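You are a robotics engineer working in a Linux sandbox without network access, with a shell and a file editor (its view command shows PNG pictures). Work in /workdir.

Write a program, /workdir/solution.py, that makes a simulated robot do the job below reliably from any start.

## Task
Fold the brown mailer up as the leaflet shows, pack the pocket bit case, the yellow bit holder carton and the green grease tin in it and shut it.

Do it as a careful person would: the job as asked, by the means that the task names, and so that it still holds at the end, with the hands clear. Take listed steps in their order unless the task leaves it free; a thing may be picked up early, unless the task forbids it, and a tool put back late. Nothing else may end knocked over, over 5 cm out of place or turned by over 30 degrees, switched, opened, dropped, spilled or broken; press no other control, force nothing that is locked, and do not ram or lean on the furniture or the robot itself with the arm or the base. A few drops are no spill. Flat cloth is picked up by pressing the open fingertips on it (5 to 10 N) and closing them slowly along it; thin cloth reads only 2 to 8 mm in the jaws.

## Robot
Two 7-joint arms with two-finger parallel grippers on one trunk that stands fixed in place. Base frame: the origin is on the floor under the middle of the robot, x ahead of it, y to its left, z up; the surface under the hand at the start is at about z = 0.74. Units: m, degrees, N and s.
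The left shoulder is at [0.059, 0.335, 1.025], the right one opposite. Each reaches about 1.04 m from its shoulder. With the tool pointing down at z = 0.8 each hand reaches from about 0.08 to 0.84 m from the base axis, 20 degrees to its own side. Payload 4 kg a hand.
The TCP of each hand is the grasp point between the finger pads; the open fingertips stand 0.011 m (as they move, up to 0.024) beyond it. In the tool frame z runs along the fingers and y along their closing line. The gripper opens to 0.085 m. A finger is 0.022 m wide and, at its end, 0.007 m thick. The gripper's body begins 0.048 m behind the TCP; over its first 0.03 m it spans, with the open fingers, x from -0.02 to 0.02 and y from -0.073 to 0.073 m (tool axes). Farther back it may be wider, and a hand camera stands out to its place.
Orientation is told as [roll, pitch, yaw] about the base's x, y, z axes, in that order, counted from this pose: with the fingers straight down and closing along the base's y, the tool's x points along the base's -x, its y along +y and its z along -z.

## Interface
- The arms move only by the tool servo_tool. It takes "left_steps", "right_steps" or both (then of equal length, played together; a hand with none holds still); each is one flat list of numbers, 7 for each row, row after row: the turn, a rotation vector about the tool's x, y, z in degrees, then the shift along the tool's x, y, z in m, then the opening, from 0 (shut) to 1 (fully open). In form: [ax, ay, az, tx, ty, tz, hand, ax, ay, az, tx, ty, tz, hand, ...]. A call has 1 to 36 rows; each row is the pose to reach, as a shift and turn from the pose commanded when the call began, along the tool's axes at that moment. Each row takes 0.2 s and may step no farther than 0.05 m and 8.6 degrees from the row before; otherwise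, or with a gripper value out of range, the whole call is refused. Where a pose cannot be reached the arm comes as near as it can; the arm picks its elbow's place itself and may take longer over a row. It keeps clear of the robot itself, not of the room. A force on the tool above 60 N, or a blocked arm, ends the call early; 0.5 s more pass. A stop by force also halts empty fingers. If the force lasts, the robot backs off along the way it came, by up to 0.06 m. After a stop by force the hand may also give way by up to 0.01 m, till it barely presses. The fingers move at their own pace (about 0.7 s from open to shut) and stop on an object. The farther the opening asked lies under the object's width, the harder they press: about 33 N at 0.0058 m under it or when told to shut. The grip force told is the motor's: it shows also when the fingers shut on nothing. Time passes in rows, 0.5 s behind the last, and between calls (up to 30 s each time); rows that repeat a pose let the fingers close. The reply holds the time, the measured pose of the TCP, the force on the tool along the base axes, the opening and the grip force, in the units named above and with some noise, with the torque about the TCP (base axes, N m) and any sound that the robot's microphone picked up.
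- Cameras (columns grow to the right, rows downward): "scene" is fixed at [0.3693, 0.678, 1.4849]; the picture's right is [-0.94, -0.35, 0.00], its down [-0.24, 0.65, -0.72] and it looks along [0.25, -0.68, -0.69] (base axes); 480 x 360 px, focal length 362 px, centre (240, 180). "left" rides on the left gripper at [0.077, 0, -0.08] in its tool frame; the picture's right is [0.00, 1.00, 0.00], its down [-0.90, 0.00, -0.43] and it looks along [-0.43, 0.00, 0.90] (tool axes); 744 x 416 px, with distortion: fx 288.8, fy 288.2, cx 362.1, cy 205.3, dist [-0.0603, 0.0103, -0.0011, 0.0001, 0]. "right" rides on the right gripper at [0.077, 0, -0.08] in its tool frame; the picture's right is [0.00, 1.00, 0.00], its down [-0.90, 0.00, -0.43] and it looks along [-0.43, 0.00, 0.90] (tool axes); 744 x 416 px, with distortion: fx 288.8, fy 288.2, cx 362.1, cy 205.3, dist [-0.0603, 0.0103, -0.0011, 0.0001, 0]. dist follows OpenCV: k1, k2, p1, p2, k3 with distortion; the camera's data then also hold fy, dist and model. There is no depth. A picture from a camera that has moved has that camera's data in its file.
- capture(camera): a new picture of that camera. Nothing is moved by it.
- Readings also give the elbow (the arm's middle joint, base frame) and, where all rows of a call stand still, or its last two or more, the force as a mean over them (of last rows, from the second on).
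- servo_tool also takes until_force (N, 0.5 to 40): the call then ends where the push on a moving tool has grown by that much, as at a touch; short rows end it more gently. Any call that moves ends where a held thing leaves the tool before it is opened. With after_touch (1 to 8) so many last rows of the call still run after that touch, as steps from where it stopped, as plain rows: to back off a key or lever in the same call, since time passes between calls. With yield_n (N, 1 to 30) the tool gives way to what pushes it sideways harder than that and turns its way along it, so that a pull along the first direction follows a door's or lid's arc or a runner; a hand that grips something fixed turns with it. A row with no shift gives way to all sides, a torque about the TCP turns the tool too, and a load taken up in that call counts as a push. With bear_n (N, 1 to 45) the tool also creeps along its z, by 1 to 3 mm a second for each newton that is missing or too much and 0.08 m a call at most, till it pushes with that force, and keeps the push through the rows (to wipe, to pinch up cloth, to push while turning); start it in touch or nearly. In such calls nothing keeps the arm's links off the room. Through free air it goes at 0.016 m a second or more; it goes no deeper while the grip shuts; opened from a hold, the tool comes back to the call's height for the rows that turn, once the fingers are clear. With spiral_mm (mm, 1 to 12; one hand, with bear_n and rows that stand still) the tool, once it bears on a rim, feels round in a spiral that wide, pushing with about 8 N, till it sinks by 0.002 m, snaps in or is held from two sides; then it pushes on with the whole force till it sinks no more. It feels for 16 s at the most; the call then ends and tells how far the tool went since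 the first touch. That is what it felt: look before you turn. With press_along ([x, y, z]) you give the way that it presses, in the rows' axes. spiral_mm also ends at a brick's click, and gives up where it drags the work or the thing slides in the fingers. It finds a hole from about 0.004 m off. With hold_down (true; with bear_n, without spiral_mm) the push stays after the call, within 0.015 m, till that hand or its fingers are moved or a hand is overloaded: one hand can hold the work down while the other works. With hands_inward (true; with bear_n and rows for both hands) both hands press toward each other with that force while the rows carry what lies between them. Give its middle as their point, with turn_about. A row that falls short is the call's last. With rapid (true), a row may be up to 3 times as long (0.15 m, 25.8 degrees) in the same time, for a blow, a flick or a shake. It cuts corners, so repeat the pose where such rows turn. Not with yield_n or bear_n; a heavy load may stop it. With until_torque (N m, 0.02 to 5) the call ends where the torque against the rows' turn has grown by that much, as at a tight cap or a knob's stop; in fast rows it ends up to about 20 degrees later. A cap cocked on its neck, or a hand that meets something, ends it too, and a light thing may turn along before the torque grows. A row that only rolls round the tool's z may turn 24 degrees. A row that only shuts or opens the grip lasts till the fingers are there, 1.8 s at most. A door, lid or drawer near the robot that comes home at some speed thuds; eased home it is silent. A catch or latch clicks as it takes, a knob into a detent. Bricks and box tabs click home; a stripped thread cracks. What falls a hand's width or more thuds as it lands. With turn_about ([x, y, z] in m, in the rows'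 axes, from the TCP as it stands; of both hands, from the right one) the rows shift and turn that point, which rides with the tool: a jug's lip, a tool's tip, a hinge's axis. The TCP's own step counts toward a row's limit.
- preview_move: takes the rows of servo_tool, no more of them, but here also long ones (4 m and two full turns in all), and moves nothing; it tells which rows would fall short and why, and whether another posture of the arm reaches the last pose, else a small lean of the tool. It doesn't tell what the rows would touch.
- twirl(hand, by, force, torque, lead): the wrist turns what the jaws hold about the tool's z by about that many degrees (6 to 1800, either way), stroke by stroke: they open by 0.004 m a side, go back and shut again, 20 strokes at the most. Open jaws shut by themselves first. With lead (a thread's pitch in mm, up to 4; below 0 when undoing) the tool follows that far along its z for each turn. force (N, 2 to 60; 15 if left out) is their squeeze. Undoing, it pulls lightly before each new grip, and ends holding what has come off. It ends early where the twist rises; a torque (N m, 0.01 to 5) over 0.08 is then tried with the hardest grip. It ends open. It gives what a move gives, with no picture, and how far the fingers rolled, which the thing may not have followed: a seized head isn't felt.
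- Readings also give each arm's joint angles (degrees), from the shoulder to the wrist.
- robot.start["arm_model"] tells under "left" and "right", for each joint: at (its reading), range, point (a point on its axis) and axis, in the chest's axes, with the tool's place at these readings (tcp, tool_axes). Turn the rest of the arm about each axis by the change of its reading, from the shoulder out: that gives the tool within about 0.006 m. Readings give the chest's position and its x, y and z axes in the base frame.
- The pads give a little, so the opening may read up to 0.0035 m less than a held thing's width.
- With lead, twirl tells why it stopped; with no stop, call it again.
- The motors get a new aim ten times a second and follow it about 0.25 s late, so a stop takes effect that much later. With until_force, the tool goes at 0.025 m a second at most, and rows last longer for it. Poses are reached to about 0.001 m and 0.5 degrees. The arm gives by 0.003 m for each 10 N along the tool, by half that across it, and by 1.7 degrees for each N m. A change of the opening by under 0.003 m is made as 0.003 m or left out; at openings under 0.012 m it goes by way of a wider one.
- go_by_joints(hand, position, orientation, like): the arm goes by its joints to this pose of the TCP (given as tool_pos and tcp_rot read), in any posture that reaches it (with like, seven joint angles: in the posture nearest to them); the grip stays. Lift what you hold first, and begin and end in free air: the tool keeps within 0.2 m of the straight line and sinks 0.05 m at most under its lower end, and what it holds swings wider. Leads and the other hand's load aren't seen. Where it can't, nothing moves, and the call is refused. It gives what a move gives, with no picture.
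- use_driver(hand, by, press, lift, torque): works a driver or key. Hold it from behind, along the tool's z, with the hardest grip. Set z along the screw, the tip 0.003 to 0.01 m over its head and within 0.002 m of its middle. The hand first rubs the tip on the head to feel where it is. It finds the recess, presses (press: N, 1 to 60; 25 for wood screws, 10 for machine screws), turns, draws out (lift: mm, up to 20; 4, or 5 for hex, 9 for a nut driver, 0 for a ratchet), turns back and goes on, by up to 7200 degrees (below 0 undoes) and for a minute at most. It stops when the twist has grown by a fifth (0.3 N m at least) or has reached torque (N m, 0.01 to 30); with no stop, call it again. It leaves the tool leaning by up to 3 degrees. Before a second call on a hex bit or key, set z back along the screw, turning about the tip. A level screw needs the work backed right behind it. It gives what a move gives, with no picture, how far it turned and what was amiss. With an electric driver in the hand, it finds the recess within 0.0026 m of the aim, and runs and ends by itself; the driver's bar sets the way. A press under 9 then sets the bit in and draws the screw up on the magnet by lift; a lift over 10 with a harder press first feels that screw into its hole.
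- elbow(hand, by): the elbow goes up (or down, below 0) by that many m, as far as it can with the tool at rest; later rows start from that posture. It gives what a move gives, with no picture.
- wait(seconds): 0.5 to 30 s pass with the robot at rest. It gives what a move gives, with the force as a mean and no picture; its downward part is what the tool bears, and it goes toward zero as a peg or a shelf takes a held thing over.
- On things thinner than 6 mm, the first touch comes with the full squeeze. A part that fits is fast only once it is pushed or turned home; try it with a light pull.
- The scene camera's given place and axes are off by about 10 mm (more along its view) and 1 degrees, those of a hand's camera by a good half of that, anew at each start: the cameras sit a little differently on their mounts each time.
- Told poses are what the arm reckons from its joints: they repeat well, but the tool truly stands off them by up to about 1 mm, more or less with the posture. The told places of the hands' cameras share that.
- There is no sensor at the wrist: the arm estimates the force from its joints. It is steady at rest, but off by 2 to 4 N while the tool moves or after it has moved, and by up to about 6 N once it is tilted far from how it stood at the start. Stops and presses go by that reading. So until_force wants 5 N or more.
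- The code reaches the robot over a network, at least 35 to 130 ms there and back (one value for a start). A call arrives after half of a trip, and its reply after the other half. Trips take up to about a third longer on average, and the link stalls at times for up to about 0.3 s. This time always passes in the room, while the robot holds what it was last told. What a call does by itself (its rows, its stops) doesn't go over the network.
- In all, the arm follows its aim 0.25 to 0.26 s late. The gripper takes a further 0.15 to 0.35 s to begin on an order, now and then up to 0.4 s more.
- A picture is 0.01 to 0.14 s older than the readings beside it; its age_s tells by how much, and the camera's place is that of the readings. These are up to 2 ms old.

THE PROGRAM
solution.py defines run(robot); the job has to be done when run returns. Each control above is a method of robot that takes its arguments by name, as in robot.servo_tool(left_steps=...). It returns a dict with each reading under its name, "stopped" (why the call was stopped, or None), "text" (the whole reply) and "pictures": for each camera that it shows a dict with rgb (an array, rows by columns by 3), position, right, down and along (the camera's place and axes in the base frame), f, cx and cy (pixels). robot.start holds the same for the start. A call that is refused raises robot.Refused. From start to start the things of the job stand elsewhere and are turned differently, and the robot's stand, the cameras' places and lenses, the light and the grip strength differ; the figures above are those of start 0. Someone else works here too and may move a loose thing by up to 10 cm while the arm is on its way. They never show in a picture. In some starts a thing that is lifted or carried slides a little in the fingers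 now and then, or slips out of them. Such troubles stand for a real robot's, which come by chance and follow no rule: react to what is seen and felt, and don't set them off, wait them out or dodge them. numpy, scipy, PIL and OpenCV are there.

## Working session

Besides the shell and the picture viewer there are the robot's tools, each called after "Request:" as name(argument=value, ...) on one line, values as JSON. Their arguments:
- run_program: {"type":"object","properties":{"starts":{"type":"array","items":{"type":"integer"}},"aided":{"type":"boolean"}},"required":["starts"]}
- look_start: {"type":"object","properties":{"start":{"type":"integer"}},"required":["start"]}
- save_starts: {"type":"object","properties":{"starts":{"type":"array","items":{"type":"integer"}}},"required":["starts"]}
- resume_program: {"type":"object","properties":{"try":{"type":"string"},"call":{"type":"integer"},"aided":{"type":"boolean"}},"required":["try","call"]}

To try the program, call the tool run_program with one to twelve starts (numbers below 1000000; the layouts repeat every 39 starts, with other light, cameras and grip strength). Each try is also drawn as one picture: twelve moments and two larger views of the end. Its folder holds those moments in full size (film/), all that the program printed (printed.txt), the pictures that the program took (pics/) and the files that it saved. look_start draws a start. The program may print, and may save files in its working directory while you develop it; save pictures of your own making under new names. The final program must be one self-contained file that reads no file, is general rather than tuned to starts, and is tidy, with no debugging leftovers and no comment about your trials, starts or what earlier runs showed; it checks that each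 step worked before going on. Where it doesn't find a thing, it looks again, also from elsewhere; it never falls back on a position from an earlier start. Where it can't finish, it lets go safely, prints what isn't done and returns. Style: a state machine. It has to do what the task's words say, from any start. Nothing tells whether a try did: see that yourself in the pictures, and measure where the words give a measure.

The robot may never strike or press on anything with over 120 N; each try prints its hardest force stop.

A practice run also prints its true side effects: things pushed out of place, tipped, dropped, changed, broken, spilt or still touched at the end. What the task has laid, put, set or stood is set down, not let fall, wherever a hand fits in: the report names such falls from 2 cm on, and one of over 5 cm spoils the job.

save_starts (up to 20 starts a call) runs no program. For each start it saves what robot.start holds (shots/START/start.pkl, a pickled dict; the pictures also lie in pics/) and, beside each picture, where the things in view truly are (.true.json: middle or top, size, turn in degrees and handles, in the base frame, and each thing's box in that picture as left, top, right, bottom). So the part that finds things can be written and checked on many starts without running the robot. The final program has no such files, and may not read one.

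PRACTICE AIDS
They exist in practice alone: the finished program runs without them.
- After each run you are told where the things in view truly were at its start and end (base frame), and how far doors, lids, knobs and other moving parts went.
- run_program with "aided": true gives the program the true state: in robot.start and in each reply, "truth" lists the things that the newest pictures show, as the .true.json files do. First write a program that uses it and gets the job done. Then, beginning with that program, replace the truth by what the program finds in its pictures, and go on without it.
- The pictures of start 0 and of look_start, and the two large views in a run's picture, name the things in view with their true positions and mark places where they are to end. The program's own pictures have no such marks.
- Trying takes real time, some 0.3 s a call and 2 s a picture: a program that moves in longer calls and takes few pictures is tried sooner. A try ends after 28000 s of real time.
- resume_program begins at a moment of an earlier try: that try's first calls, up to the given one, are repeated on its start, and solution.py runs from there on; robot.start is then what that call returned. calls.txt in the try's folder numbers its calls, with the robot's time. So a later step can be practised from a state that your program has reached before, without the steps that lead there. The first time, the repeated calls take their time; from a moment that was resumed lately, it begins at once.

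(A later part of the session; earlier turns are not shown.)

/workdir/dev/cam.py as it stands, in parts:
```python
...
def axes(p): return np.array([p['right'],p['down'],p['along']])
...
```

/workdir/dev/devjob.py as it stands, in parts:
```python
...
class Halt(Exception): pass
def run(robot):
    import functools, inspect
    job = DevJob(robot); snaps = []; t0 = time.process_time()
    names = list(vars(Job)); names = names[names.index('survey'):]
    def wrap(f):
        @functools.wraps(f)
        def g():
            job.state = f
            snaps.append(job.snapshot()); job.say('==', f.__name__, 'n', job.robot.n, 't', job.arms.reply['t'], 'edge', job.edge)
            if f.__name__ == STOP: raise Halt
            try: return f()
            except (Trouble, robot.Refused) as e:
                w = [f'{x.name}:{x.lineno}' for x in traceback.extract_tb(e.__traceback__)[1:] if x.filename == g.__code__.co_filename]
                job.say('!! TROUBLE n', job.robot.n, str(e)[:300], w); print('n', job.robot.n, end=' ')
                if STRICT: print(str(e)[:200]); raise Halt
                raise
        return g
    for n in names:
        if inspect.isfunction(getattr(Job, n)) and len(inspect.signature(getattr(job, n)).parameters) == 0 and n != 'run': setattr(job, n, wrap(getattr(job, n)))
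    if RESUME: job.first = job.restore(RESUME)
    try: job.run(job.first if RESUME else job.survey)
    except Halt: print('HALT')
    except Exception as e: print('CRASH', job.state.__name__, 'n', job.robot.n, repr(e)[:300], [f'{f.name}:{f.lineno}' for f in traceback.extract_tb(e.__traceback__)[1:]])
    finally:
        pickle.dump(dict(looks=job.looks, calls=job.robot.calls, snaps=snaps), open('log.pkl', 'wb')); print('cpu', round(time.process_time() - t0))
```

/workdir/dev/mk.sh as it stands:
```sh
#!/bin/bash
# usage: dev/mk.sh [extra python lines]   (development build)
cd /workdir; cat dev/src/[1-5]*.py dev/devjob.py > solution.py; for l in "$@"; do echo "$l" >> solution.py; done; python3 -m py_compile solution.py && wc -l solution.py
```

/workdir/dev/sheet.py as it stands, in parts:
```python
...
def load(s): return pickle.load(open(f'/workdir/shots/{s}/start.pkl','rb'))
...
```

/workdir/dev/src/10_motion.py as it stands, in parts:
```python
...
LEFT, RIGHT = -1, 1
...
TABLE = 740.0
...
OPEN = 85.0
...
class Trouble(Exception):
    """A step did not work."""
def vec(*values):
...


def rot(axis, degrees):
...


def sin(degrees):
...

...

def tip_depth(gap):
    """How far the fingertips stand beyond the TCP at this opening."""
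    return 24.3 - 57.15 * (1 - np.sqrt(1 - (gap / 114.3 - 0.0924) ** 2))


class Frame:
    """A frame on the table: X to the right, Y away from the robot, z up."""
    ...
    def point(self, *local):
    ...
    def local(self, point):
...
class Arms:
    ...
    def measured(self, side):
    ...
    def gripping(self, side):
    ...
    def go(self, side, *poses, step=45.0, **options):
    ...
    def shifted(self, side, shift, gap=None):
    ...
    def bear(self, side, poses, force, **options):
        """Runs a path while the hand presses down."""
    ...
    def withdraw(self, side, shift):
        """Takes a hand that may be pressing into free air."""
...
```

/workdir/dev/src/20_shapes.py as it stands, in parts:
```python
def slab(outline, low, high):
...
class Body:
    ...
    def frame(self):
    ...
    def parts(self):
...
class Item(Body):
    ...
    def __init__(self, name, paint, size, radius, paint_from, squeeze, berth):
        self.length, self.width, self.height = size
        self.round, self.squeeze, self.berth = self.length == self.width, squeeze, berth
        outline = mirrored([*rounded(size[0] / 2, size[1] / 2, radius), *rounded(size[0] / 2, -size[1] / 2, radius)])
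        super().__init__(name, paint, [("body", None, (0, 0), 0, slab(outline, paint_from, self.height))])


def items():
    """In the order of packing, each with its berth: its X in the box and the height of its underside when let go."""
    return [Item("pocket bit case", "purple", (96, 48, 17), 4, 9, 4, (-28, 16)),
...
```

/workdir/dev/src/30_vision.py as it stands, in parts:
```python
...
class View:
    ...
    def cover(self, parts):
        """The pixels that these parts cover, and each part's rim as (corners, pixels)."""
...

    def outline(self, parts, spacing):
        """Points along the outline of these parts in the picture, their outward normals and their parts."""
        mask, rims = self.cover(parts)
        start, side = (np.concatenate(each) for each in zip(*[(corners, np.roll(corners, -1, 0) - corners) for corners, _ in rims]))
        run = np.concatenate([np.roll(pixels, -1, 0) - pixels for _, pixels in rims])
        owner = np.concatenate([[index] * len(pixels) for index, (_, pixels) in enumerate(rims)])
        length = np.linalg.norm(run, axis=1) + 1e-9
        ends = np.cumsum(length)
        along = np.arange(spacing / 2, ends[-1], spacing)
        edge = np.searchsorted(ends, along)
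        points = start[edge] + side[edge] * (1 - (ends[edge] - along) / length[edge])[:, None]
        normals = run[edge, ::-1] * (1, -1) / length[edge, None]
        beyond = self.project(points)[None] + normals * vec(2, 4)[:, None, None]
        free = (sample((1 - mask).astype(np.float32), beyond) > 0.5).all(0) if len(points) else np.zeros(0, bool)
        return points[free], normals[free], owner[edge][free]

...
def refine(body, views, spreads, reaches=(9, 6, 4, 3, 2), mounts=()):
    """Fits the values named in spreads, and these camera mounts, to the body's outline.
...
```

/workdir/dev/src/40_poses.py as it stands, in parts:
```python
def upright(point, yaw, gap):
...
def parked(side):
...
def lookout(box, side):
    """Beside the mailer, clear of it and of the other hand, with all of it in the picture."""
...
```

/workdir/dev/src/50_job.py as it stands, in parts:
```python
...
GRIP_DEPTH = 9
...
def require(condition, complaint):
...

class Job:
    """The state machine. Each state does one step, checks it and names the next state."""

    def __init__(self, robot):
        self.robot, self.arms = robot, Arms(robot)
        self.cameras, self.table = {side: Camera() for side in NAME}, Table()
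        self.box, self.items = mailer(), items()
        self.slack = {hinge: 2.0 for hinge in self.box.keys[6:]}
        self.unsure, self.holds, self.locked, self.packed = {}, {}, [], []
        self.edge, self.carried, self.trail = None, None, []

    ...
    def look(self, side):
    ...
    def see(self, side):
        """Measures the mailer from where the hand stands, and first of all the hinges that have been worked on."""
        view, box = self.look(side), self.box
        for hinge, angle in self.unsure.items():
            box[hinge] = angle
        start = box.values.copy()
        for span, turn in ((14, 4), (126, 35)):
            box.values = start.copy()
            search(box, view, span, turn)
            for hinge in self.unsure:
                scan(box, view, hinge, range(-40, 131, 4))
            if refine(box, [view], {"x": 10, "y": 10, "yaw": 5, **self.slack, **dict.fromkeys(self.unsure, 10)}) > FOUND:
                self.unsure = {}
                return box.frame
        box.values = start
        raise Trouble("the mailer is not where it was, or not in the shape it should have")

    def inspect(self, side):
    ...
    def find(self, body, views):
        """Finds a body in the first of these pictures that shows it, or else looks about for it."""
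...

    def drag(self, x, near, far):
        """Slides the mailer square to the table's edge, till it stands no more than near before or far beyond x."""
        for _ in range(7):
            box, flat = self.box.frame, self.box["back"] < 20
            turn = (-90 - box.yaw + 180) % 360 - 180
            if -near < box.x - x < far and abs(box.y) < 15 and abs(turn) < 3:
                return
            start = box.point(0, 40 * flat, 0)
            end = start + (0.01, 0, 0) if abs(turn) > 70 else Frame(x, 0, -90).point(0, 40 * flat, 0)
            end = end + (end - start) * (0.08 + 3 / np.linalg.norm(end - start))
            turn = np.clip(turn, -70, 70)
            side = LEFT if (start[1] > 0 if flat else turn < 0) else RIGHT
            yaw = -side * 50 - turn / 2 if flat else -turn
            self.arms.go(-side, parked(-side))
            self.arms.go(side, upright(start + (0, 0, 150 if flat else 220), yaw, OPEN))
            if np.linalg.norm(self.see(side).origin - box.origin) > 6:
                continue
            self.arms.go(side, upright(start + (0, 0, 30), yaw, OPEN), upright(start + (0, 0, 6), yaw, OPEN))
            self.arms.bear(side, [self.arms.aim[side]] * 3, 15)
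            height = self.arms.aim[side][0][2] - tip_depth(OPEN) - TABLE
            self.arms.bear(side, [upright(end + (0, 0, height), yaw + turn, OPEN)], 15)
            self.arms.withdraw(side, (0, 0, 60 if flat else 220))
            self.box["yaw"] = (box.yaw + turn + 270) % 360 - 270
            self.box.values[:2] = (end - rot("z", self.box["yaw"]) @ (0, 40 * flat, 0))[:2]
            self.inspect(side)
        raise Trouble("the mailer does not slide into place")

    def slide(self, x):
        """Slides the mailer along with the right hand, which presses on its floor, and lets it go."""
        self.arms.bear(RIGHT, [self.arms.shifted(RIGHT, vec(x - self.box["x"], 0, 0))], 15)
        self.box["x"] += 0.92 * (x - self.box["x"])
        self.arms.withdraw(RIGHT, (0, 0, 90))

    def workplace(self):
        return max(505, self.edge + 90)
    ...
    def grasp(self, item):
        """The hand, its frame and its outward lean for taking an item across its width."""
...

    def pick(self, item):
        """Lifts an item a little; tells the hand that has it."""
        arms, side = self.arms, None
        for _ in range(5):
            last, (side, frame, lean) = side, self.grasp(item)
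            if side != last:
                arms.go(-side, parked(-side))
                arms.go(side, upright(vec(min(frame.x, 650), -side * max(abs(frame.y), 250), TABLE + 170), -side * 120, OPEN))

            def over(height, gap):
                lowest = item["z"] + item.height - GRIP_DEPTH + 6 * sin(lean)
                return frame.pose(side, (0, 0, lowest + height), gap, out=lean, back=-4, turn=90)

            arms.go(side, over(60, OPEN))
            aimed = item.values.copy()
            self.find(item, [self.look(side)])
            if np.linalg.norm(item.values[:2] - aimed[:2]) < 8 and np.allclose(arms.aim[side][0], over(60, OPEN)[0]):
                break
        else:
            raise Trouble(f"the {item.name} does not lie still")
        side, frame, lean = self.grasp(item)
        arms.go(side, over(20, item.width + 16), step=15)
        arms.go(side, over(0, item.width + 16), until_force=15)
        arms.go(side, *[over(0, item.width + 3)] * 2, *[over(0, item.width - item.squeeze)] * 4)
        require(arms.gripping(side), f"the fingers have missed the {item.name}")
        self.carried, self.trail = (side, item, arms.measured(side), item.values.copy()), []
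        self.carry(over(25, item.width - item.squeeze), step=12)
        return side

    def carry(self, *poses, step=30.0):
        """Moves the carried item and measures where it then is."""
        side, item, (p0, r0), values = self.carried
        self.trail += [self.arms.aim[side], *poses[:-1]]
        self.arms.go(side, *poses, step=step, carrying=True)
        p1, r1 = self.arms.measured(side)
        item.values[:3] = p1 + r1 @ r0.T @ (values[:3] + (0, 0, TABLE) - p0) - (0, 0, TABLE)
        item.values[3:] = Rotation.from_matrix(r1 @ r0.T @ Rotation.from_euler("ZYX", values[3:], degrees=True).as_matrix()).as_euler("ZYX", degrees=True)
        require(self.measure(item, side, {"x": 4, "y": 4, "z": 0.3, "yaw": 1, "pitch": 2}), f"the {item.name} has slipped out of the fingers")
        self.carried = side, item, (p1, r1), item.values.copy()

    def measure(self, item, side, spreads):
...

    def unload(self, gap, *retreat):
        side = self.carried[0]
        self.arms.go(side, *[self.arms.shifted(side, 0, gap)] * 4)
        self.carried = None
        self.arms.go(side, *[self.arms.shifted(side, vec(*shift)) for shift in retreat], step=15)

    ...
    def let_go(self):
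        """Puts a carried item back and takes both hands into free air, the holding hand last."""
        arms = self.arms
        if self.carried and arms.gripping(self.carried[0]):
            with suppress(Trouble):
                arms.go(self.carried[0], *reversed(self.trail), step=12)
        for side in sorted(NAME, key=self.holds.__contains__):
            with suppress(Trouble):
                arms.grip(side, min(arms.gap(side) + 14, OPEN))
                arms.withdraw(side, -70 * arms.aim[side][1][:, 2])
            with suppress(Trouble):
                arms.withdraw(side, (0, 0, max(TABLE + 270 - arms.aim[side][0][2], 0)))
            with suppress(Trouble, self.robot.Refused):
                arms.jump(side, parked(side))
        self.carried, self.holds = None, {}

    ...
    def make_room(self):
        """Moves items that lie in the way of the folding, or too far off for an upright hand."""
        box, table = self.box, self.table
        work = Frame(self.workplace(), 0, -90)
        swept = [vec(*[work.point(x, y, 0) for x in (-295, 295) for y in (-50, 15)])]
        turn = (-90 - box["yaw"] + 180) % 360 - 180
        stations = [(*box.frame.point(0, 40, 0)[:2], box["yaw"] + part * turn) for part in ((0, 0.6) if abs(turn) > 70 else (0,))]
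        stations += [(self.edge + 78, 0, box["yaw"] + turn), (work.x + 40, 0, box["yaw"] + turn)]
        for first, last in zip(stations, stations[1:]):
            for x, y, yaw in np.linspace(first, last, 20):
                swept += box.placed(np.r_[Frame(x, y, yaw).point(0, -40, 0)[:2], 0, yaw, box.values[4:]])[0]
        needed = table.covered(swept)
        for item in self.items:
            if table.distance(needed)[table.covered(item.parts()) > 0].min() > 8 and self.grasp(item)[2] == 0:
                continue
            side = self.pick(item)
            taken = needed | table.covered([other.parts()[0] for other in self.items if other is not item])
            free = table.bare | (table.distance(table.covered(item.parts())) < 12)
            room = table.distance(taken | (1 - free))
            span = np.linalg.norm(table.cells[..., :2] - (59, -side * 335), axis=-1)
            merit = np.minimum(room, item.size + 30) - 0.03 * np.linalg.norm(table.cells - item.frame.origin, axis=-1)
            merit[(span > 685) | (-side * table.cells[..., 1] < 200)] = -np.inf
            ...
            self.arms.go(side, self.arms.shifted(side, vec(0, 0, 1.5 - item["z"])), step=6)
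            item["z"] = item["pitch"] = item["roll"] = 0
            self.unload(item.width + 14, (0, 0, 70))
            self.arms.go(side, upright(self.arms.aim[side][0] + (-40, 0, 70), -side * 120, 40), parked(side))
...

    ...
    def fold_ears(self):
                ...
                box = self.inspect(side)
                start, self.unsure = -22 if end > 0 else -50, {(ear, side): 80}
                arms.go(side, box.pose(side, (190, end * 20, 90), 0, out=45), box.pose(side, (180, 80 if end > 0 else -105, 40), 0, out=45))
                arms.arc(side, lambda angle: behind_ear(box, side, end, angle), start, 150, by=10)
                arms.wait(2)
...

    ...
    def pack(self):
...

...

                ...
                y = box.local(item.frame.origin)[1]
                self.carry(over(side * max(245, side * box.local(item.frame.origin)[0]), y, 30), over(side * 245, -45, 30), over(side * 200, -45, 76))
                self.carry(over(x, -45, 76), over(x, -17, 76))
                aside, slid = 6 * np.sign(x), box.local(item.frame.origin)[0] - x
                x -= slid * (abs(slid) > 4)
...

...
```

View /tmp/m.png

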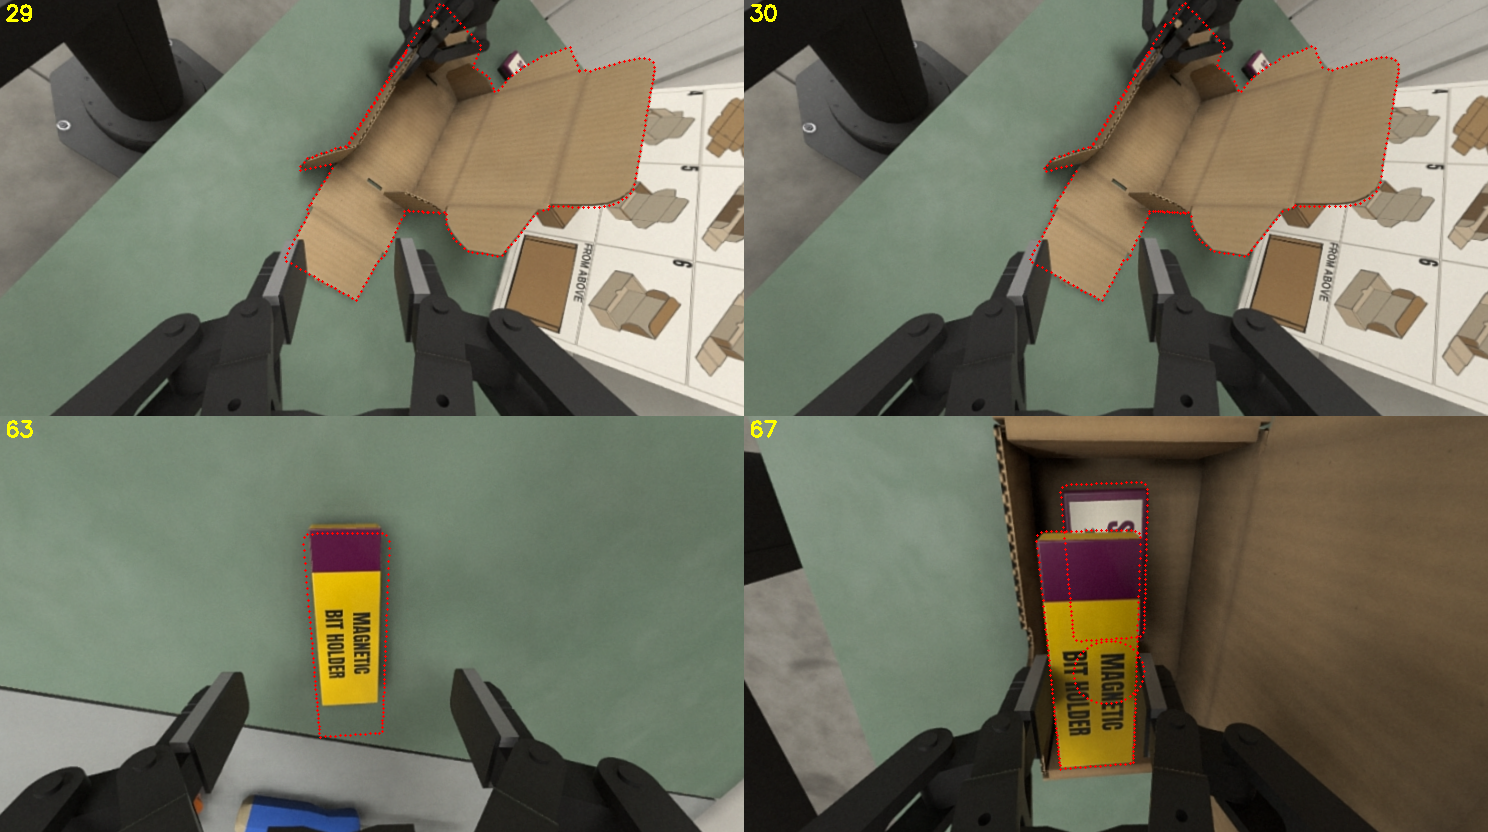

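```bash
cd /workdir && python3 - <<'E'
p='dev/src/50_job.py'; s=open(p).read()
def sub(a,b):
    global s
    assert s.count(a)==1,(s.count(a),a); s=s.replace(a,b)
def between(a,b,new):
    global s
    i=s.index(a); j=s.index(b,i); s=s[:i]+new+s[j:]
sub("for span, turn in ((14, 4), (126, 35)):","for span, turn in ((14, 4), (126, 35), (126, 180)):")
between('    def drag(self','    def slide(self','''    def drag(self, x, near, far):
        """Slides the mailer by a side flap till it is square to the table's edge, at most near before or far beyond x."""
        arms = self.arms
        for _ in range(8):
            box, turn = self.box.frame, wrap(-90 - self.box["yaw"])
            if -near < box.x - x < far and abs(box.y) < 15 and abs(turn) < 3:
                return
            middle = box.point(0, 40, 0)
            way = (Frame(x, 0, -90).point(0, 40, 0) - middle) * (abs(turn) < 70)

            def station(part):
                yaw = box.yaw + part * np.clip(turn, -60, 60) if abs(turn) >= 70 else box.yaw + part * turn
                return Frame(*(middle + part * way - rot("z", yaw) @ (0, 40, 0))[:2], yaw)

            across = station(0.5).axes[:, 0]
            flap = RIGHT if across[0] < 0 else LEFT
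            side = LEFT if flap * across[1] > 0 else RIGHT

            def pressing(frame, z):
                return frame.pose(flap, (127 if self.box["back"] < 20 else 185, 12, z), 50, turn=90)

            arms.go(-side, parked(-side))
            arms.go(side, lookout(box, side), pressing(box, 120), pressing(box, 30))
            arms.go(side, pressing(box, 6), step=12)
            arms.bear(side, [arms.aim[side]] * 3, 12)
            start, height = arms.aim[side][0], arms.aim[side][0][2] - tip_depth(50) - TABLE
            beyond = 1.06 + 2 / np.linalg.norm(pressing(station(1), height)[0] - start)
            arms.bear(side, [pressing(station(part), height) for part in np.linspace(0, beyond, 2 + int(abs(turn) / 15))[1:]], 12)
            arms.withdraw(side, (0, 0, 120))
            self.box["x"], self.box["y"], self.box["yaw"] = station(1).x, station(1).y, station(1).yaw
            self.inspect(side)
        raise Trouble("the mailer does not slide into place")

''')
sub('''turn = (-90 - box["yaw"] + 180) % 360 - 180''','''turn = wrap(-90 - box["yaw"])''')
between('    def pick(self','    def unload(self','''    def pick(self, item):
        """Comes down on an item once two pictures show it at rest, and lifts it a little; tells the hand that has it."""
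        arms, side, still = self.arms, None, 0

        def over(height, gap):
            return frame.pose(side, (0, 0, item.height - GRIP_DEPTH + 6 * sin(lean) + height), gap, out=lean, back=-4, turn=90)

        for _ in range(10):
            last, (side, frame, lean) = side, self.grasp(item)
            if still == 2 and side == last:
                break
            if side != last:
                still = 0
                arms.go(-side, parked(-side))
                arms.go(side, upright(vec(min(frame.x, 650), -side * max(abs(frame.y), 250), TABLE + 170), -side * 120, OPEN))
            pose, aimed = over(25 if still else 70, OPEN), item.frame.origin
            arms.go(side, pose)
            self.find(item, [self.look(side)])
            still = still + 1 if np.linalg.norm(item.frame.origin - aimed) < 6 and np.allclose(arms.aim[side][0], pose[0]) else 0
        else:
            raise Trouble(f"the {item.name} does not lie still")
        arms.go(side, over(20, item.width + 16), step=15)
        arms.go(side, over(0, item.width + 16), until_force=15)
        arms.go(side, *[over(0, item.width + 3)] * 2, *[over(0, item.width - item.squeeze)] * 4)
        require(arms.gripping(side), f"the fingers have missed the {item.name}")
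        self.load = Load(side, item, arms.measured(side))
        self.carry(over(25, item.width - item.squeeze), step=12)
        return side

    def carry(self, *poses, step=30.0):
        """Moves the carried item and measures how it then sits in the fingers."""
        side, item = self.load.side, self.load.item
        self.load.trail += [self.arms.aim[side], *poses[:-1]]
        self.arms.go(side, *poses, step=step, carrying=True)
        self.load.follow(self.arms.measured(side))
        seen = self.measure(item, side, {"x": 4, "y": 4, "z": 0.3, "yaw": 1, "pitch": 2})
        require(seen and self.arms.gripping(side), f"the {item.name} has slipped out of the fingers")

    def measure(self, item, side, spreads):
        """Fits an item near its believed place; tells whether its colour shows there."""
        view = self.look(side)
        refine(item, [view], spreads, reaches=(16, 10, 6, 4, 3, 2))
        return view.shows(item)

''')
sub('''        side = self.carried[0]
        self.arms.go(side, *[self.arms.shifted(side, 0, gap)] * 4)
        self.carried = None
''','''        side = self.load.side
        self.arms.go(side, *[self.arms.shifted(side, 0, gap)] * 4)
        self.load = None
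''')
sub("self.edge, self.carried, self.trail = None, None, []","self.edge = self.load = None")
sub('''        if self.carried and arms.gripping(self.carried[0]):
            with suppress(Trouble):
                arms.go(self.carried[0], *reversed(self.trail), step=12)
''','''        if self.load:
            if arms.gripping(self.load.side):
                with suppress(Trouble):
                    arms.go(self.load.side, *reversed(self.load.trail), step=12)
            self.load.follow(arms.measured(self.load.side))
            self.load.item.lay()
''')
sub("self.carried, self.holds = None, {}","self.load, self.holds = None, {}")
sub('''            item["z"] = item["pitch"] = item["roll"] = 0
''','''            item.lay()
''')
sub('''class Job:
''','''class Load:
    """An item in a hand, and the poses by which it has come."""

    def __init__(self, side, item, hand):
        self.side, self.item, self.hand, self.trail = side, item, hand, []

    def follow(self, hand):
        """Moves the item's believed pose along with the hand."""
        (p0, r0), (p1, r1), values = self.hand, hand, self.item.values
        values[:3] = p1 + r1 @ r0.T @ (values[:3] + (0, 0, TABLE) - p0) - (0, 0, TABLE)
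        values[3:] = (Rotation.from_matrix(r1 @ r0.T) * Rotation.from_euler("ZYX", values[3:], degrees=True)).as_euler("ZYX", degrees=True)
        self.hand = hand


class Job:
''')
sub('''                arms.go(side, box.pose(side, (190, end * 20, 90), 0, out=45), box.pose(side, (180, 80 if end > 0 else -105, 40), 0, out=45))
''','''                way = [(190, 20, 90), (180, 80, 40)] if end > 0 else [(190, -20, 90), (180, -115, 40), (112, -115, 19)]
                arms.go(side, *[box.pose(side, point, 0, out=45) for point in way])
''')
sub("start, self.unsure = -22 if end > 0 else -50,","start, self.unsure = min(self.box[ear, side] - 12, -22),")
sub('''                self.carry(over(side * max(245, side * box.local(item.frame.origin)[0]), y, 30), over(side * 245, -45, 30), over(side * 200, -45, 76))
                self.carry(over(x, -45, 76), over(x, -17, 76))
''','''                self.carry(over(side * max(245, side * box.local(item.frame.origin)[0]), y, 30), over(side * 245, -20, 30), over(side * 200, -20, 76))
                self.carry(over(x, -17, 76))
''')
open(p,'w').write(s)

p='dev/src/10_motion.py'; s=open(p).read()
sub('''def tip_depth(gap):''','''def wrap(degrees):
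    return (degrees + 180) % 360 - 180


def tip_depth(gap):''')
open(p,'w').write(s)
p='dev/src/20_shapes.py'; s=open(p).read()
sub('''slab(outline, paint_from, self.height))])
''','''slab(outline, paint_from, self.height))])

    def lay(self, level=0):
        self["z"], self["pitch"], self["roll"] = level, 0, 0
''')
open(p,'w').write(s)
p='dev/src/30_vision.py'; s=open(p).read()
sub('''    def outline(self, parts, spacing):''','''    def shows(self, body):
        mask = self.cover(body.parts())[0] > 0
        return self.marks[body.paint][mask].sum() > 0.15 * mask.sum()

    def outline(self, parts, spacing):''')
open(p,'w').write(s)
E
cat > dev/x6.py <<'E'
def _carry_test(self):
    """dev: carry every item about as in packing and put it back"""
    for item in self.items[getattr(self, 'tested', 0):]:
        side = self.pick(item); a = self.arms
        self.carry(a.shifted(side, vec(0, 0, 5)), a.shifted(side, vec(-30, 0, 50)), step=4)
        self.carry(a.shifted(side, vec(0, -side * 60, 0)), a.aim[side], step=10)
        a.go(side, *reversed(self.load.trail[1:]), step=20, carrying=True); a.go(side, self.load.trail[0], step=6, carrying=True)
        self.load.follow(a.measured(side)); item.lay()
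        self.unload(item.width + 14, (0, 0, 70))
        a.go(side, upright(a.aim[side][0] + (-40, 0, 70), -side * 120, 40), parked(side)); self.tested = getattr(self, 'tested', 0) + 1
    self.drag(self.edge + 38, 7, 6)
Job.lift_back_wall = lambda self: _carry_test(self)
E
sed -i 's/^    names = list(vars(Job))/    names = list(vars(Job))/' dev/devjob.py; dev/mk.sh "$(cat dev/x6.py)"
```

```text
1267 solution.py
```

Request:
run_program(starts=[4,11,0,10,13,17], aided=true)

```text
start 4: the program ran to its end; ended at 361 s after 240 calls; force stops 0; side effects: none; picture: runs/052_start4/film.png
truly, at the start (base frame, m): brown mailer middle [0.613, 0.048, 0.741], turned 66.0 degrees; pocket bit case middle [0.52, 0.367, 0.748], turned -51.0 degrees; brown mailer inside top [0.609, 0.05, 0.743], turned 66.0 degrees; yellow bit holder carton middle [0.609, -0.33, 0.748], turned -135.0 degrees; green grease tin middle [0.738, -0.187, 0.748], turned 145.0 degrees; brown mailer left inner wall middle [0.535, -0.127, 0.741], turned to -0.0 degrees (shut 90.0, open 0.0); brown mailer right lid wing middle [0.51, 0.212, 0.741], turned to 0.0 degrees (shut 90.0, open 0.0); brown mailer left wall top middle [0.548, -0.098, 0.741], turned to -0.0 degrees (shut 90.0, open 0.0); brown mailer right back ear middle [0.588, 0.187, 0.741], turned to 0.0 degrees (shut 90.0, open 0.0); brown mailer left outer wall middle [0.561, -0.069, 0.741], turned to -0.0 degrees (shut 90.0, open 0.0); brown mailer tuck flap middle [0.398, 0.143, 0.741], turned to -0.0 degrees (shut 90.0, open 0.0); brown mailer lid middle [0.467, 0.113, 0.741], turned to -0.0 degrees (shut 90.0, open 0.0); brown mailer left front ear middle [0.637, -0.091, 0.741], turned to -0.0 degrees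 (shut 90.0, open 0.0); brown mailer left back ear middle [0.493, -0.027, 0.741], turned to 0.0 degrees (shut 90.0, open 0.0); orange stubby screwdriver middle [0.529, -0.505, 0.753], turned 7.0 degrees; brown mailer back wall middle [0.539, 0.081, 0.741], turned to -0.0 degrees (shut 90.0, open 0.0)
truly, at the end (base frame, m): brown mailer middle [0.444, 0.0, 0.742], turned -88.0 degrees; pocket bit case middle [0.524, 0.388, 0.748], turned -32.0 degrees; brown mailer inside top [0.448, 0.0, 0.743], turned -88.0 degrees; yellow bit holder carton middle [0.605, -0.33, 0.748], turned -135.0 degrees; green grease tin middle [0.737, -0.188, 0.748], turned 145.0 degrees; brown mailer left inner wall middle [0.436, 0.191, 0.742], turned to 0.0 degrees (shut 90.0, open 0.0); brown mailer left wall top middle [0.437, 0.159, 0.742], turned to 0.2 degrees (shut 90.0, open 0.0); brown mailer left outer wall middle [0.439, 0.127, 0.741], turned to -0.0 degrees (shut 90.0, open 0.0); brown mailer left front ear middle [0.36, 0.114, 0.742], turned to 0.1 degrees (shut 90.0, open 0.0); brown mailer left back ear middle [0.518, 0.12, 0.742], turned to 0.0 degrees (shut 90.0, open 0.0); orange stubby screwdriver middle [0.529, -0.505, 0.753], turned 7.0 degrees; brown mailer front wall middle [0.363, -0.004, 0.742], turned to 0.0 degrees (shut 90.0, open 0.0); brown mailer left lid wing middle [0.599, 0.114, 0.742], turned to 0.0 degrees (shut 90.0, open 0.0); brown mailer right inner wall middle [0.451, -0.192, 0.742], turned to 0.0 degrees (shut 90.0, open 0.0); blue screwdriver middle [0.67, -0.515, 0.753], turned 88.0 degrees; brown mailer back wall middle [0.524, 0.003, 0.742], turned to -0.0 degrees (shut 90.0, open 0.0)
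truly, parts that move: brown mailer left inner wall turns from 90 (shut) to 0 (open) degrees: -0 at the start, -0 to -0 on the way, 0 at the end; brown mailer right lid wing turns from 90 (shut) to 0 (open) degrees: 0 at the start, 0 to 0 on the way, 0 at the end; brown mailer left wall top turns from 90 (shut) to 0 (open) degrees: -0 at the start, -0 to 0.2 on the way, 0.2 at the end; brown mailer right back ear turns from 90 (shut) to 0 (open) degrees: 0 at the start, 0 to 0 on the way, 0 at the end; brown mailer left outer wall turns from 90 (shut) to 0 (open) degrees: -0 at the start, -0 to -0 on the way, -0 at the end; brown mailer tuck flap turns from 90 (shut) to 0 (open) degrees: -0 at the start, -0 to -0 on the way, 0 at the end; brown mailer lid turns from 90 (shut) to 0 (open) degrees: -0 at the start, -0 to -0 on the way, -0 at the end; brown mailer left front ear turns from 90 (shut) to 0 (open) degrees: -0 at the start, -0 to 0.1 on the way, 0.1 at the end
n 55 <lambda>: stopped in row 7 (right hand): the held thing left the tool; the commanded pose is now the measured one
n 144 <lambda>: the mailer does not slide into place
The mailer is folded, packed and shut.
cpu 8

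start 11: the program ran to its end; ended at 201 s after 127 calls; force stops 0; side effects: none; picture: runs/052_start11/film.png
truly, at the start (base frame, m): brown mailer middle [0.566, -0.179, 0.741], turned -61.0 degrees; pocket bit case middle [0.524, 0.261, 0.748], turned -80.0 degrees; brown mailer inside top [0.57, -0.177, 0.743], turned -61.0 degrees; yellow bit holder carton middle [0.584, -0.463, 0.748], turned 142.0 degrees; green grease tin middle [0.777, -0.351, 0.748], turned -39.0 degrees; brown mailer left inner wall middle [0.473, -0.012, 0.741], turned to -0.0 degrees (shut 90.0, open 0.0); brown mailer left wall top middle [0.488, -0.04, 0.741], turned to -0.0 degrees (shut 90.0, open 0.0); brown mailer left front ear middle [0.44, -0.115, 0.741], turned to -0.0 degrees (shut 90.0, open 0.0); brown mailer left outer wall middle [0.504, -0.068, 0.741], turned to -0.0 degrees (shut 90.0, open 0.0); brown mailer left back ear middle [0.578, -0.038, 0.741], turned to 0.0 degrees (shut 90.0, open 0.0); orange stubby screwdriver middle [0.529, -0.605, 0.753], turned 7.0 degrees; brown mailer right front ear middle [0.554, -0.32, 0.741], turned to -0.0 degrees (shut 90.0, open 0.0); brown mailer front wall middle [0.496, -0.218, 0.741], turned to 0.0 degrees (shut 90.0, open 0.0); brown mailer left lid wing middle [0.653, -0.007, 0.741], turned to 0.0 degrees (shut 90.0, open 0.0); brown mailer right wall top middle [0.644, -0.319, 0.741], turned to -0.0 degrees (shut 90.0, open 0.0); brown mailer right inner wall middle [0.66, -0.346, 0.741], turned to -0.0 degrees (shut 90.0, open 0.0)
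truly, at the end (base frame, m): brown mailer middle [0.443, -0.002, 0.742], turned -89.0 degrees; pocket bit case middle [0.61, 0.283, 0.748], turned -80.0 degrees; brown mailer inside top [0.447, -0.002, 0.743], turned -89.0 degrees; yellow bit holder carton middle [0.585, -0.462, 0.748], turned 142.0 degrees; green grease tin middle [0.746, -0.429, 0.748], turned -43.0 degrees; brown mailer left inner wall middle [0.439, 0.189, 0.742], turned to 0.0 degrees (shut 90.0, open 0.0); brown mailer left wall top middle [0.44, 0.158, 0.742], turned to 0.3 degrees (shut 90.0, open 0.0); brown mailer left outer wall middle [0.44, 0.126, 0.742], turned to -0.0 degrees (shut 90.0, open 0.0); brown mailer left front ear middle [0.361, 0.114, 0.742], turned to 0.0 degrees (shut 90.0, open 0.0); brown mailer left back ear middle [0.519, 0.117, 0.742], turned to 0.0 degrees (shut 90.0, open 0.0); brown mailer front wall middle [0.362, -0.003, 0.742], turned to 0.0 degrees (shut 90.0, open 0.0); brown mailer right inner wall middle [0.446, -0.193, 0.742], turned to 0.0 degrees (shut 90.0, open 0.0); brown mailer left lid wing middle [0.6, 0.109, 0.742], turned to 0.0 degrees (shut 90.0, open 0.0); orange stubby screwdriver middle [0.529, -0.605, 0.753], turned 7.0 degrees; brown mailer right wall top middle [0.446, -0.162, 0.742], turned to 0.0 degrees (shut 90.0, open 0.0); brown mailer back wall middle [0.523, 0.0, 0.742], turned to 0.0 degrees (shut 90.0, open 0.0)
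truly, parts that move: brown mailer left inner wall turns from 90 (shut) to 0 (open) degrees: -0 at the start, -0 to -0 on the way, 0 at the end; brown mailer left wall top turns from 90 (shut) to 0 (open) degrees: -0 at the start, -0 to 0.3 on the way, 0.3 at the end; brown mailer left front ear turns from 90 (shut) to 0 (open) degrees: -0 at the start, -0 to -0 on the way, 0 at the end; brown mailer left outer wall turns from 90 (shut) to 0 (open) degrees: -0 at the start, -0 to -0 on the way, -0 at the end; brown mailer left back ear turns from 90 (shut) to 0 (open) degrees: 0 at the start, 0 to 0 on the way, 0 at the end; brown mailer right front ear turns from 90 (shut) to 0 (open) degrees: -0 at the start, -0 to -0 on the way, 0 at the end; brown mailer front wall turns from 90 (shut) to 0 (open) degrees: 0 at the start, 0 to 0 on the way, 0 at the end; brown mailer left lid wing turns from 90 (shut) to 0 (open) degrees: 0 at the start, 0 to 0 on the way, 0 at the end
The mailer is folded, packed and shut.
cpu 6

start 0: the program ran to its end; ended at 231 s after 160 calls; force stops 0; side effects: none; picture: runs/052_start0/film.png
truly, at the start (base frame, m): brown mailer middle [0.589, 0.017, 0.741], turned -85.0 degrees; pocket bit case middle [0.532, 0.337, 0.748], turned -11.0 degrees; brown mailer inside top [0.593, 0.018, 0.743], turned -85.0 degrees; yellow bit holder carton middle [0.712, -0.355, 0.748], turned 133.0 degrees; green grease tin middle [0.851, -0.303, 0.748], turned -95.0 degrees; brown mailer left inner wall middle [0.572, 0.208, 0.741], turned to -0.0 degrees (shut 90.0, open 0.0); brown mailer left front ear middle [0.5, 0.127, 0.741], turned to -0.0 degrees (shut 90.0, open 0.0); brown mailer left wall top middle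 [0.575, 0.176, 0.741], turned to -0.0 degrees (shut 90.0, open 0.0); brown mailer left outer wall middle [0.578, 0.144, 0.741], turned to -0.0 degrees (shut 90.0, open 0.0); brown mailer left back ear middle [0.657, 0.141, 0.741], turned to 0.0 degrees (shut 90.0, open 0.0); brown mailer front wall middle [0.509, 0.01, 0.741], turned to 0.0 degrees (shut 90.0, open 0.0); brown mailer right inner wall middle [0.607, -0.173, 0.741], turned to -0.0 degrees (shut 90.0, open 0.0); orange stubby screwdriver middle [0.579, -0.505, 0.753], turned 7.0 degrees; brown mailer right wall top middle [0.604, -0.142, 0.741], turned to -0.0 degrees (shut 90.0, open 0.0); brown mailer right front ear middle [0.521, -0.107, 0.741], turned to -0.0 degrees (shut 90.0, open 0.0); brown mailer back wall middle [0.67, 0.025, 0.741], turned to -0.0 degrees (shut 90.0, open 0.0)
truly, at the end (base frame, m): brown mailer middle [0.494, -0.002, 0.742], turned -88.0 degrees; pocket bit case middle [0.532, 0.335, 0.748], turned -12.0 degrees; brown mailer inside top [0.498, -0.002, 0.743], turned -88.0 degrees; yellow bit holder carton middle [0.712, -0.355, 0.748], turned 133.0 degrees; green grease tin middle [0.74, -0.262, 0.748], turned -98.0 degrees; brown mailer left inner wall middle [0.486, 0.189, 0.742], turned to 0.0 degrees (shut 90.0, open 0.0); brown mailer left wall top middle [0.487, 0.158, 0.742], turned to 0.2 degrees (shut 90.0, open 0.0); brown mailer left outer wall middle [0.488, 0.125, 0.742], turned to -0.0 degrees (shut 90.0, open 0.0); brown mailer left front ear middle [0.41, 0.112, 0.742], turned to 0.0 degrees (shut 90.0, open 0.0); brown mailer left back ear middle [0.568, 0.118, 0.742], turned to 0.0 degrees (shut 90.0, open 0.0); orange stubby screwdriver middle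 [0.579, -0.505, 0.753], turned 7.0 degrees; brown mailer front wall middle [0.414, -0.005, 0.742], turned to 0.0 degrees (shut 90.0, open 0.0); brown mailer left lid wing middle [0.649, 0.112, 0.742], turned to 0.0 degrees (shut 90.0, open 0.0); brown mailer right inner wall middle [0.502, -0.193, 0.742], turned to 0.0 degrees (shut 90.0, open 0.0); brown mailer back wall middle [0.574, 0.001, 0.742], turned to 0.0 degrees (shut 90.0, open 0.0); brown mailer right wall top middle [0.5, -0.162, 0.742], turned to 0.0 degrees (shut 90.0, open 0.0)
truly, parts that move: brown mailer left inner wall turns from 90 (shut) to 0 (open) degrees: -0 at the start, -0 to -0 on the way, 0 at the end; brown mailer left front ear turns from 90 (shut) to 0 (open) degrees: -0 at the start, -0 to -0 on the way, 0 at the end; brown mailer left wall top turns from 90 (shut) to 0 (open) degrees: -0 at the start, -0 to 0.2 on the way, 0.2 at the end; brown mailer left outer wall turns from 90 (shut) to 0 (open) degrees: -0 at the start, -0 to -0 on the way, -0 at the end; brown mailer left back ear turns from 90 (shut) to 0 (open) degrees: 0 at the start, 0 to 0 on the way, 0 at the end; brown mailer front wall turns from 90 (shut) to 0 (open) degrees: 0 at the start, 0 to 0 on the way, 0 at the end; brown mailer right inner wall turns from 90 (shut) to 0 (open) degrees: -0 at the start, -0 to -0 on the way, 0 at the end; brown mailer right wall top turns from 90 (shut) to 0 (open) degrees: -0 at the start, -0 to -0 on the way, 0 at the end
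The mailer is folded, packed and shut.
cpu 6

start 10: the program ran to its end; ended at 239 s after 164 calls; force stops 0; side effects: none; picture: runs/052_start10/film.png
truly, at the start (base frame, m): brown mailer middle [0.559, 0.102, 0.741], turned -85.0 degrees; pocket bit case middle [0.672, 0.423, 0.748], turned 100.0 degrees; brown mailer inside top [0.563, 0.102, 0.743], turned -85.0 degrees; yellow bit holder carton middle [0.616, -0.202, 0.748], turned -21.0 degrees; green grease tin middle [0.796, -0.104, 0.748], turned 64.0 degrees; brown mailer left inner wall middle [0.543, 0.292, 0.741], turned to -0.0 degrees (shut 90.0, open 0.0); brown mailer left wall top middle [0.545, 0.261, 0.741], turned to -0.0 degrees (shut 90.0, open 0.0); brown mailer left outer wall middle [0.548, 0.229, 0.741], turned to -0.0 degrees (shut 90.0, open 0.0); brown mailer left front ear middle [0.47, 0.212, 0.741], turned to -0.0 degrees (shut 90.0, open 0.0); brown mailer right inner wall middle [0.575, -0.089, 0.741], turned to -0.0 degrees (shut 90.0, open 0.0); brown mailer left back ear middle [0.628, 0.225, 0.741], turned to 0.0 degrees (shut 90.0, open 0.0); brown mailer right wall top middle [0.572, -0.058, 0.741], turned to -0.0 degrees (shut 90.0, open 0.0); brown mailer right outer wall middle [0.57, -0.025, 0.741], turned to -0.0 degrees (shut 90.0, open 0.0); brown mailer right front ear middle [0.49, -0.022, 0.741], turned to -0.0 degrees (shut 90.0, open 0.0); brown mailer right back ear middle [0.648, -0.009, 0.741], turned to 0.0 degrees (shut 90.0, open 0.0); brown mailer left lid wing middle [0.709, 0.223, 0.741], turned to 0.0 degrees (shut 90.0, open 0.0)
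truly, at the end (base frame, m): brown mailer middle [0.497, -0.001, 0.741], turned -87.0 degrees; pocket bit case middle [0.671, 0.423, 0.748], turned 100.0 degrees; brown mailer inside top [0.501, -0.001, 0.743], turned -87.0 degrees; yellow bit holder carton middle [0.648, -0.285, 0.748], turned -21.0 degrees; green grease tin middle [0.733, -0.208, 0.748], turned 63.0 degrees; brown mailer left inner wall middle [0.488, 0.19, 0.742], turned to 0.0 degrees (shut 90.0, open 0.0); brown mailer left wall top middle [0.49, 0.159, 0.742], turned to 0.2 degrees (shut 90.0, open 0.0); brown mailer left outer wall middle [0.491, 0.126, 0.741], turned to -0.0 degrees (shut 90.0, open 0.0); brown mailer left front ear middle [0.413, 0.113, 0.742], turned to 0.0 degrees (shut 90.0, open 0.0); brown mailer left back ear middle [0.571, 0.12, 0.742], turned to 0.0 degrees (shut 90.0, open 0.0); orange stubby screwdriver middle [0.579, -0.455, 0.753], turned 7.0 degrees; brown mailer front wall middle [0.417, -0.005, 0.742], turned to 0.0 degrees (shut 90.0, open 0.0); brown mailer left lid wing middle [0.652, 0.114, 0.742], turned to 0.0 degrees (shut 90.0, open 0.0); brown mailer right inner wall middle [0.505, -0.192, 0.742], turned to 0.0 degrees (shut 90.0, open 0.0); green stubby screwdriver middle [0.576, -0.575, 0.753], turned -5.0 degrees; brown mailer back wall middle [0.577, 0.003, 0.742], turned to 0.0 degrees (shut 90.0, open 0.0)
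truly, parts that move: brown mailer left inner wall turns from 90 (shut) to 0 (open) degrees: -0 at the start, -0 to -0 on the way, 0 at the end; brown mailer left wall top turns from 90 (shut) to 0 (open) degrees: -0 at the start, -0 to 0.2 on the way, 0.2 at the end; brown mailer left outer wall turns from 90 (shut) to 0 (open) degrees: -0 at the start, -0 to -0 on the way, -0 at the end; brown mailer left front ear turns from 90 (shut) to 0 (open) degrees: -0 at the start, -0 to -0 on the way, 0 at the end; brown mailer right inner wall turns from 90 (shut) to 0 (open) degrees: -0 at the start, -0 to -0 on the way, 0 at the end; brown mailer left back ear turns from 90 (shut) to 0 (open) degrees: 0 at the start, 0 to 0 on the way, 0 at the end; brown mailer right wall top turns from 90 (shut) to 0 (open) degrees: -0 at the start, -0 to -0 on the way, -0 at the end; brown mailer right outer wall turns from 90 (shut) to 0 (open) degrees: -0 at the start, -0 to -0 on the way, 0 at the end
The mailer is folded, packed and shut.
cpu 6

start 13: the program ran to its end; ended at 200 s after 127 calls; force stops 0; side effects: none; picture: runs/052_start13/film.png
truly, at the start (base frame, m): brown mailer middle [0.55, 0.04, 0.741], turned -81.0 degrees; pocket bit case middle [0.592, 0.375, 0.748], turned -179.0 degrees; brown mailer inside top [0.554, 0.04, 0.743], turned -81.0 degrees; yellow bit holder carton middle [0.815, -0.342, 0.748], turned 114.0 degrees; green grease tin middle [0.601, -0.365, 0.748], turned 153.0 degrees; brown mailer left wall top middle [0.526, 0.198, 0.741], turned to -0.0 degrees (shut 90.0, open 0.0); brown mailer left outer wall middle [0.531, 0.166, 0.741], turned to -0.0 degrees (shut 90.0, open 0.0); brown mailer left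 inner wall middle [0.521, 0.229, 0.741], turned to -0.0 degrees (shut 90.0, open 0.0); brown mailer left front ear middle [0.454, 0.143, 0.741], turned to -0.0 degrees (shut 90.0, open 0.0); brown mailer left back ear middle [0.61, 0.168, 0.741], turned to 0.0 degrees (shut 90.0, open 0.0); brown mailer front wall middle [0.471, 0.027, 0.741], turned to 0.0 degrees (shut 90.0, open 0.0); brown mailer back wall middle [0.63, 0.052, 0.741], turned to -0.0 degrees (shut 90.0, open 0.0); brown mailer left lid wing middle [0.692, 0.171, 0.741], turned to 0.0 degrees (shut 90.0, open 0.0); brown mailer lid middle [0.708, 0.064, 0.741], turned to -0.0 degrees (shut 90.0, open 0.0); brown mailer right inner wall middle [0.58, -0.149, 0.741], turned to -0.0 degrees (shut 90.0, open 0.0); brown mailer right wall top middle [0.575, -0.118, 0.741], turned to -0.0 degrees (shut 90.0, open 0.0)
truly, at the end (base frame, m): brown mailer middle [0.495, -0.001, 0.742], turned -88.0 degrees; pocket bit case middle [0.592, 0.376, 0.748], turned -179.0 degrees; brown mailer inside top [0.499, -0.001, 0.743], turned -88.0 degrees; yellow bit holder carton middle [0.739, -0.343, 0.748], turned 114.0 degrees; green grease tin middle [0.6, -0.364, 0.748], turned 153.0 degrees; brown mailer left inner wall middle [0.488, 0.19, 0.742], turned to -0.0 degrees (shut 90.0, open 0.0); brown mailer left wall top middle [0.489, 0.159, 0.742], turned to 0.1 degrees (shut 90.0, open 0.0); brown mailer left outer wall middle [0.49, 0.127, 0.742], turned to -0.0 degrees (shut 90.0, open 0.0); brown mailer left front ear middle [0.412, 0.114, 0.742], turned to 0.0 degrees (shut 90.0, open 0.0); brown mailer left back ear middle [0.57, 0.119, 0.742], turned to 0.0 degrees (shut 90.0, open 0.0); orange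 stubby screwdriver middle [0.579, -0.505, 0.753], turned 7.0 degrees; brown mailer front wall middle [0.415, -0.004, 0.742], turned to 0.0 degrees (shut 90.0, open 0.0); brown mailer left lid wing middle [0.65, 0.113, 0.742], turned to 0.0 degrees (shut 90.0, open 0.0); brown mailer right inner wall middle [0.501, -0.192, 0.742], turned to 0.0 degrees (shut 90.0, open 0.0); brown mailer back wall middle [0.575, 0.002, 0.742], turned to -0.0 degrees (shut 90.0, open 0.0); brown mailer right wall top middle [0.5, -0.161, 0.742], turned to 0.0 degrees (shut 90.0, open 0.0)
truly, parts that move: brown mailer left wall top turns from 90 (shut) to 0 (open) degrees: -0 at the start, -0 to 0.1 on the way, 0.1 at the end; brown mailer left outer wall turns from 90 (shut) to 0 (open) degrees: -0 at the start, -0 to -0 on the way, -0 at the end; brown mailer left inner wall turns from 90 (shut) to 0 (open) degrees: -0 at the start, -0 to -0 on the way, -0 at the end; brown mailer left front ear turns from 90 (shut) to 0 (open) degrees: -0 at the start, -0 to -0 on the way, 0 at the end; brown mailer left back ear turns from 90 (shut) to 0 (open) degrees: 0 at the start, 0 to 0 on the way, 0 at the end; brown mailer front wall turns from 90 (shut) to 0 (open) degrees: 0 at the start, 0 to 0 on the way, 0 at the end; brown mailer back wall turns from 90 (shut) to 0 (open) degrees: -0 at the start, -0 to -0 on the way, -0 at the end; brown mailer left lid wing turns from 90 (shut) to 0 (open) degrees: 0 at the start, 0 to 0 on the way, 0 at the end
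The mailer is folded, packed and shut.
cpu 6

start 17: the program ran to its end; ended at 182 s after 120 calls; force stops 0; side effects: none; picture: runs/052_start17/film.png
truly, at the start (base frame, m): brown mailer middle [0.561, -0.005, 0.741], turned -85.0 degrees; pocket bit case middle [0.553, 0.295, 0.748], turned -106.0 degrees; brown mailer inside top [0.565, -0.005, 0.743], turned -85.0 degrees; yellow bit holder carton middle [0.646, -0.331, 0.748], turned -7.0 degrees; green grease tin middle [0.764, -0.207, 0.748], turned 141.0 degrees; brown mailer left inner wall middle [0.545, 0.185, 0.741], turned to -0.0 degrees (shut 90.0, open 0.0); brown mailer left wall top middle [0.548, 0.154, 0.741], turned to -0.0 degrees (shut 90.0, open 0.0); brown mailer right inner wall middle [0.577, -0.196, 0.741], turned to -0.0 degrees (shut 90.0, open 0.0); brown mailer right front ear middle [0.492, -0.129, 0.741], turned to -0.0 degrees (shut 90.0, open 0.0); brown mailer right wall top middle [0.575, -0.165, 0.741], turned to -0.0 degrees (shut 90.0, open 0.0); brown mailer left outer wall middle [0.55, 0.122, 0.741], turned to -0.0 degrees (shut 90.0, open 0.0); brown mailer right outer wall middle [0.572, -0.132, 0.741], turned to -0.0 degrees (shut 90.0, open 0.0); brown mailer left front ear middle [0.472, 0.105, 0.741], turned to -0.0 degrees (shut 90.0, open 0.0); brown mailer left back ear middle [0.63, 0.118, 0.741], turned to 0.0 degrees (shut 90.0, open 0.0); brown mailer right back ear middle [0.65, -0.116, 0.741], turned to 0.0 degrees (shut 90.0, open 0.0); brown mailer front wall middle [0.481, -0.012, 0.741], turned to 0.0 degrees (shut 90.0, open 0.0)
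truly, at the end (base frame, m): brown mailer middle [0.49, -0.002, 0.742], turned -89.0 degrees; pocket bit case middle [0.634, 0.309, 0.748], turned -106.0 degrees; brown mailer inside top [0.494, -0.002, 0.743], turned -89.0 degrees; yellow bit holder carton middle [0.646, -0.331, 0.748], turned -7.0 degrees; green grease tin middle [0.762, -0.207, 0.748], turned 141.0 degrees; brown mailer left inner wall middle [0.487, 0.19, 0.742], turned to 0.0 degrees (shut 90.0, open 0.0); brown mailer left wall top middle [0.488, 0.158, 0.742], turned to 0.2 degrees (shut 90.0, open 0.0); brown mailer left outer wall middle [0.488, 0.126, 0.741], turned to -0.0 degrees (shut 90.0, open 0.0); brown mailer left front ear middle [0.409, 0.115, 0.742], turned to 0.0 degrees (shut 90.0, open 0.0); brown mailer left back ear middle [0.567, 0.117, 0.742], turned to 0.0 degrees (shut 90.0, open 0.0); brown mailer front wall middle [0.41, -0.003, 0.742], turned to 0.0 degrees (shut 90.0, open 0.0); brown mailer left lid wing middle [0.648, 0.109, 0.742], turned to 0.0 degrees (shut 90.0, open 0.0); orange stubby screwdriver middle [0.579, -0.555, 0.753], turned 7.0 degrees; brown mailer right inner wall middle [0.493, -0.193, 0.742], turned to 0.0 degrees (shut 90.0, open 0.0); brown mailer back wall middle [0.571, -0.001, 0.742], turned to 0.0 degrees (shut 90.0, open 0.0); brown mailer right wall top middle [0.492, -0.162, 0.742], turned to 0.0 degrees (shut 90.0, open 0.0)
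truly, parts that move: brown mailer left inner wall turns from 90 (shut) to 0 (open) degrees: -0 at the start, -0 to -0 on the way, 0 at the end; brown mailer left wall top turns from 90 (shut) to 0 (open) degrees: -0 at the start, -0 to 0.2 on the way, 0.2 at the end; brown mailer right inner wall turns from 90 (shut) to 0 (open) degrees: -0 at the start, -0 to -0 on the way, 0 at the end; brown mailer right front ear turns from 90 (shut) to 0 (open) degrees: -0 at the start, -0 to -0 on the way, -0 at the end; brown mailer right wall top turns from 90 (shut) to 0 (open) degrees: -0 at the start, -0 to -0 on the way, 0 at the end; brown mailer left outer wall turns from 90 (shut) to 0 (open) degrees: -0 at the start, -0 to -0 on the way, -0 at the end; brown mailer right outer wall turns from 90 (shut) to 0 (open) degrees: -0 at the start, -0 to -0 on the way, 0 at the end; brown mailer left front ear turns from 90 (shut) to 0 (open) degrees: -0 at the start, -0 to -0 on the way, 0 at the end
The mailer is folded, packed and shut.
cpu 5
```

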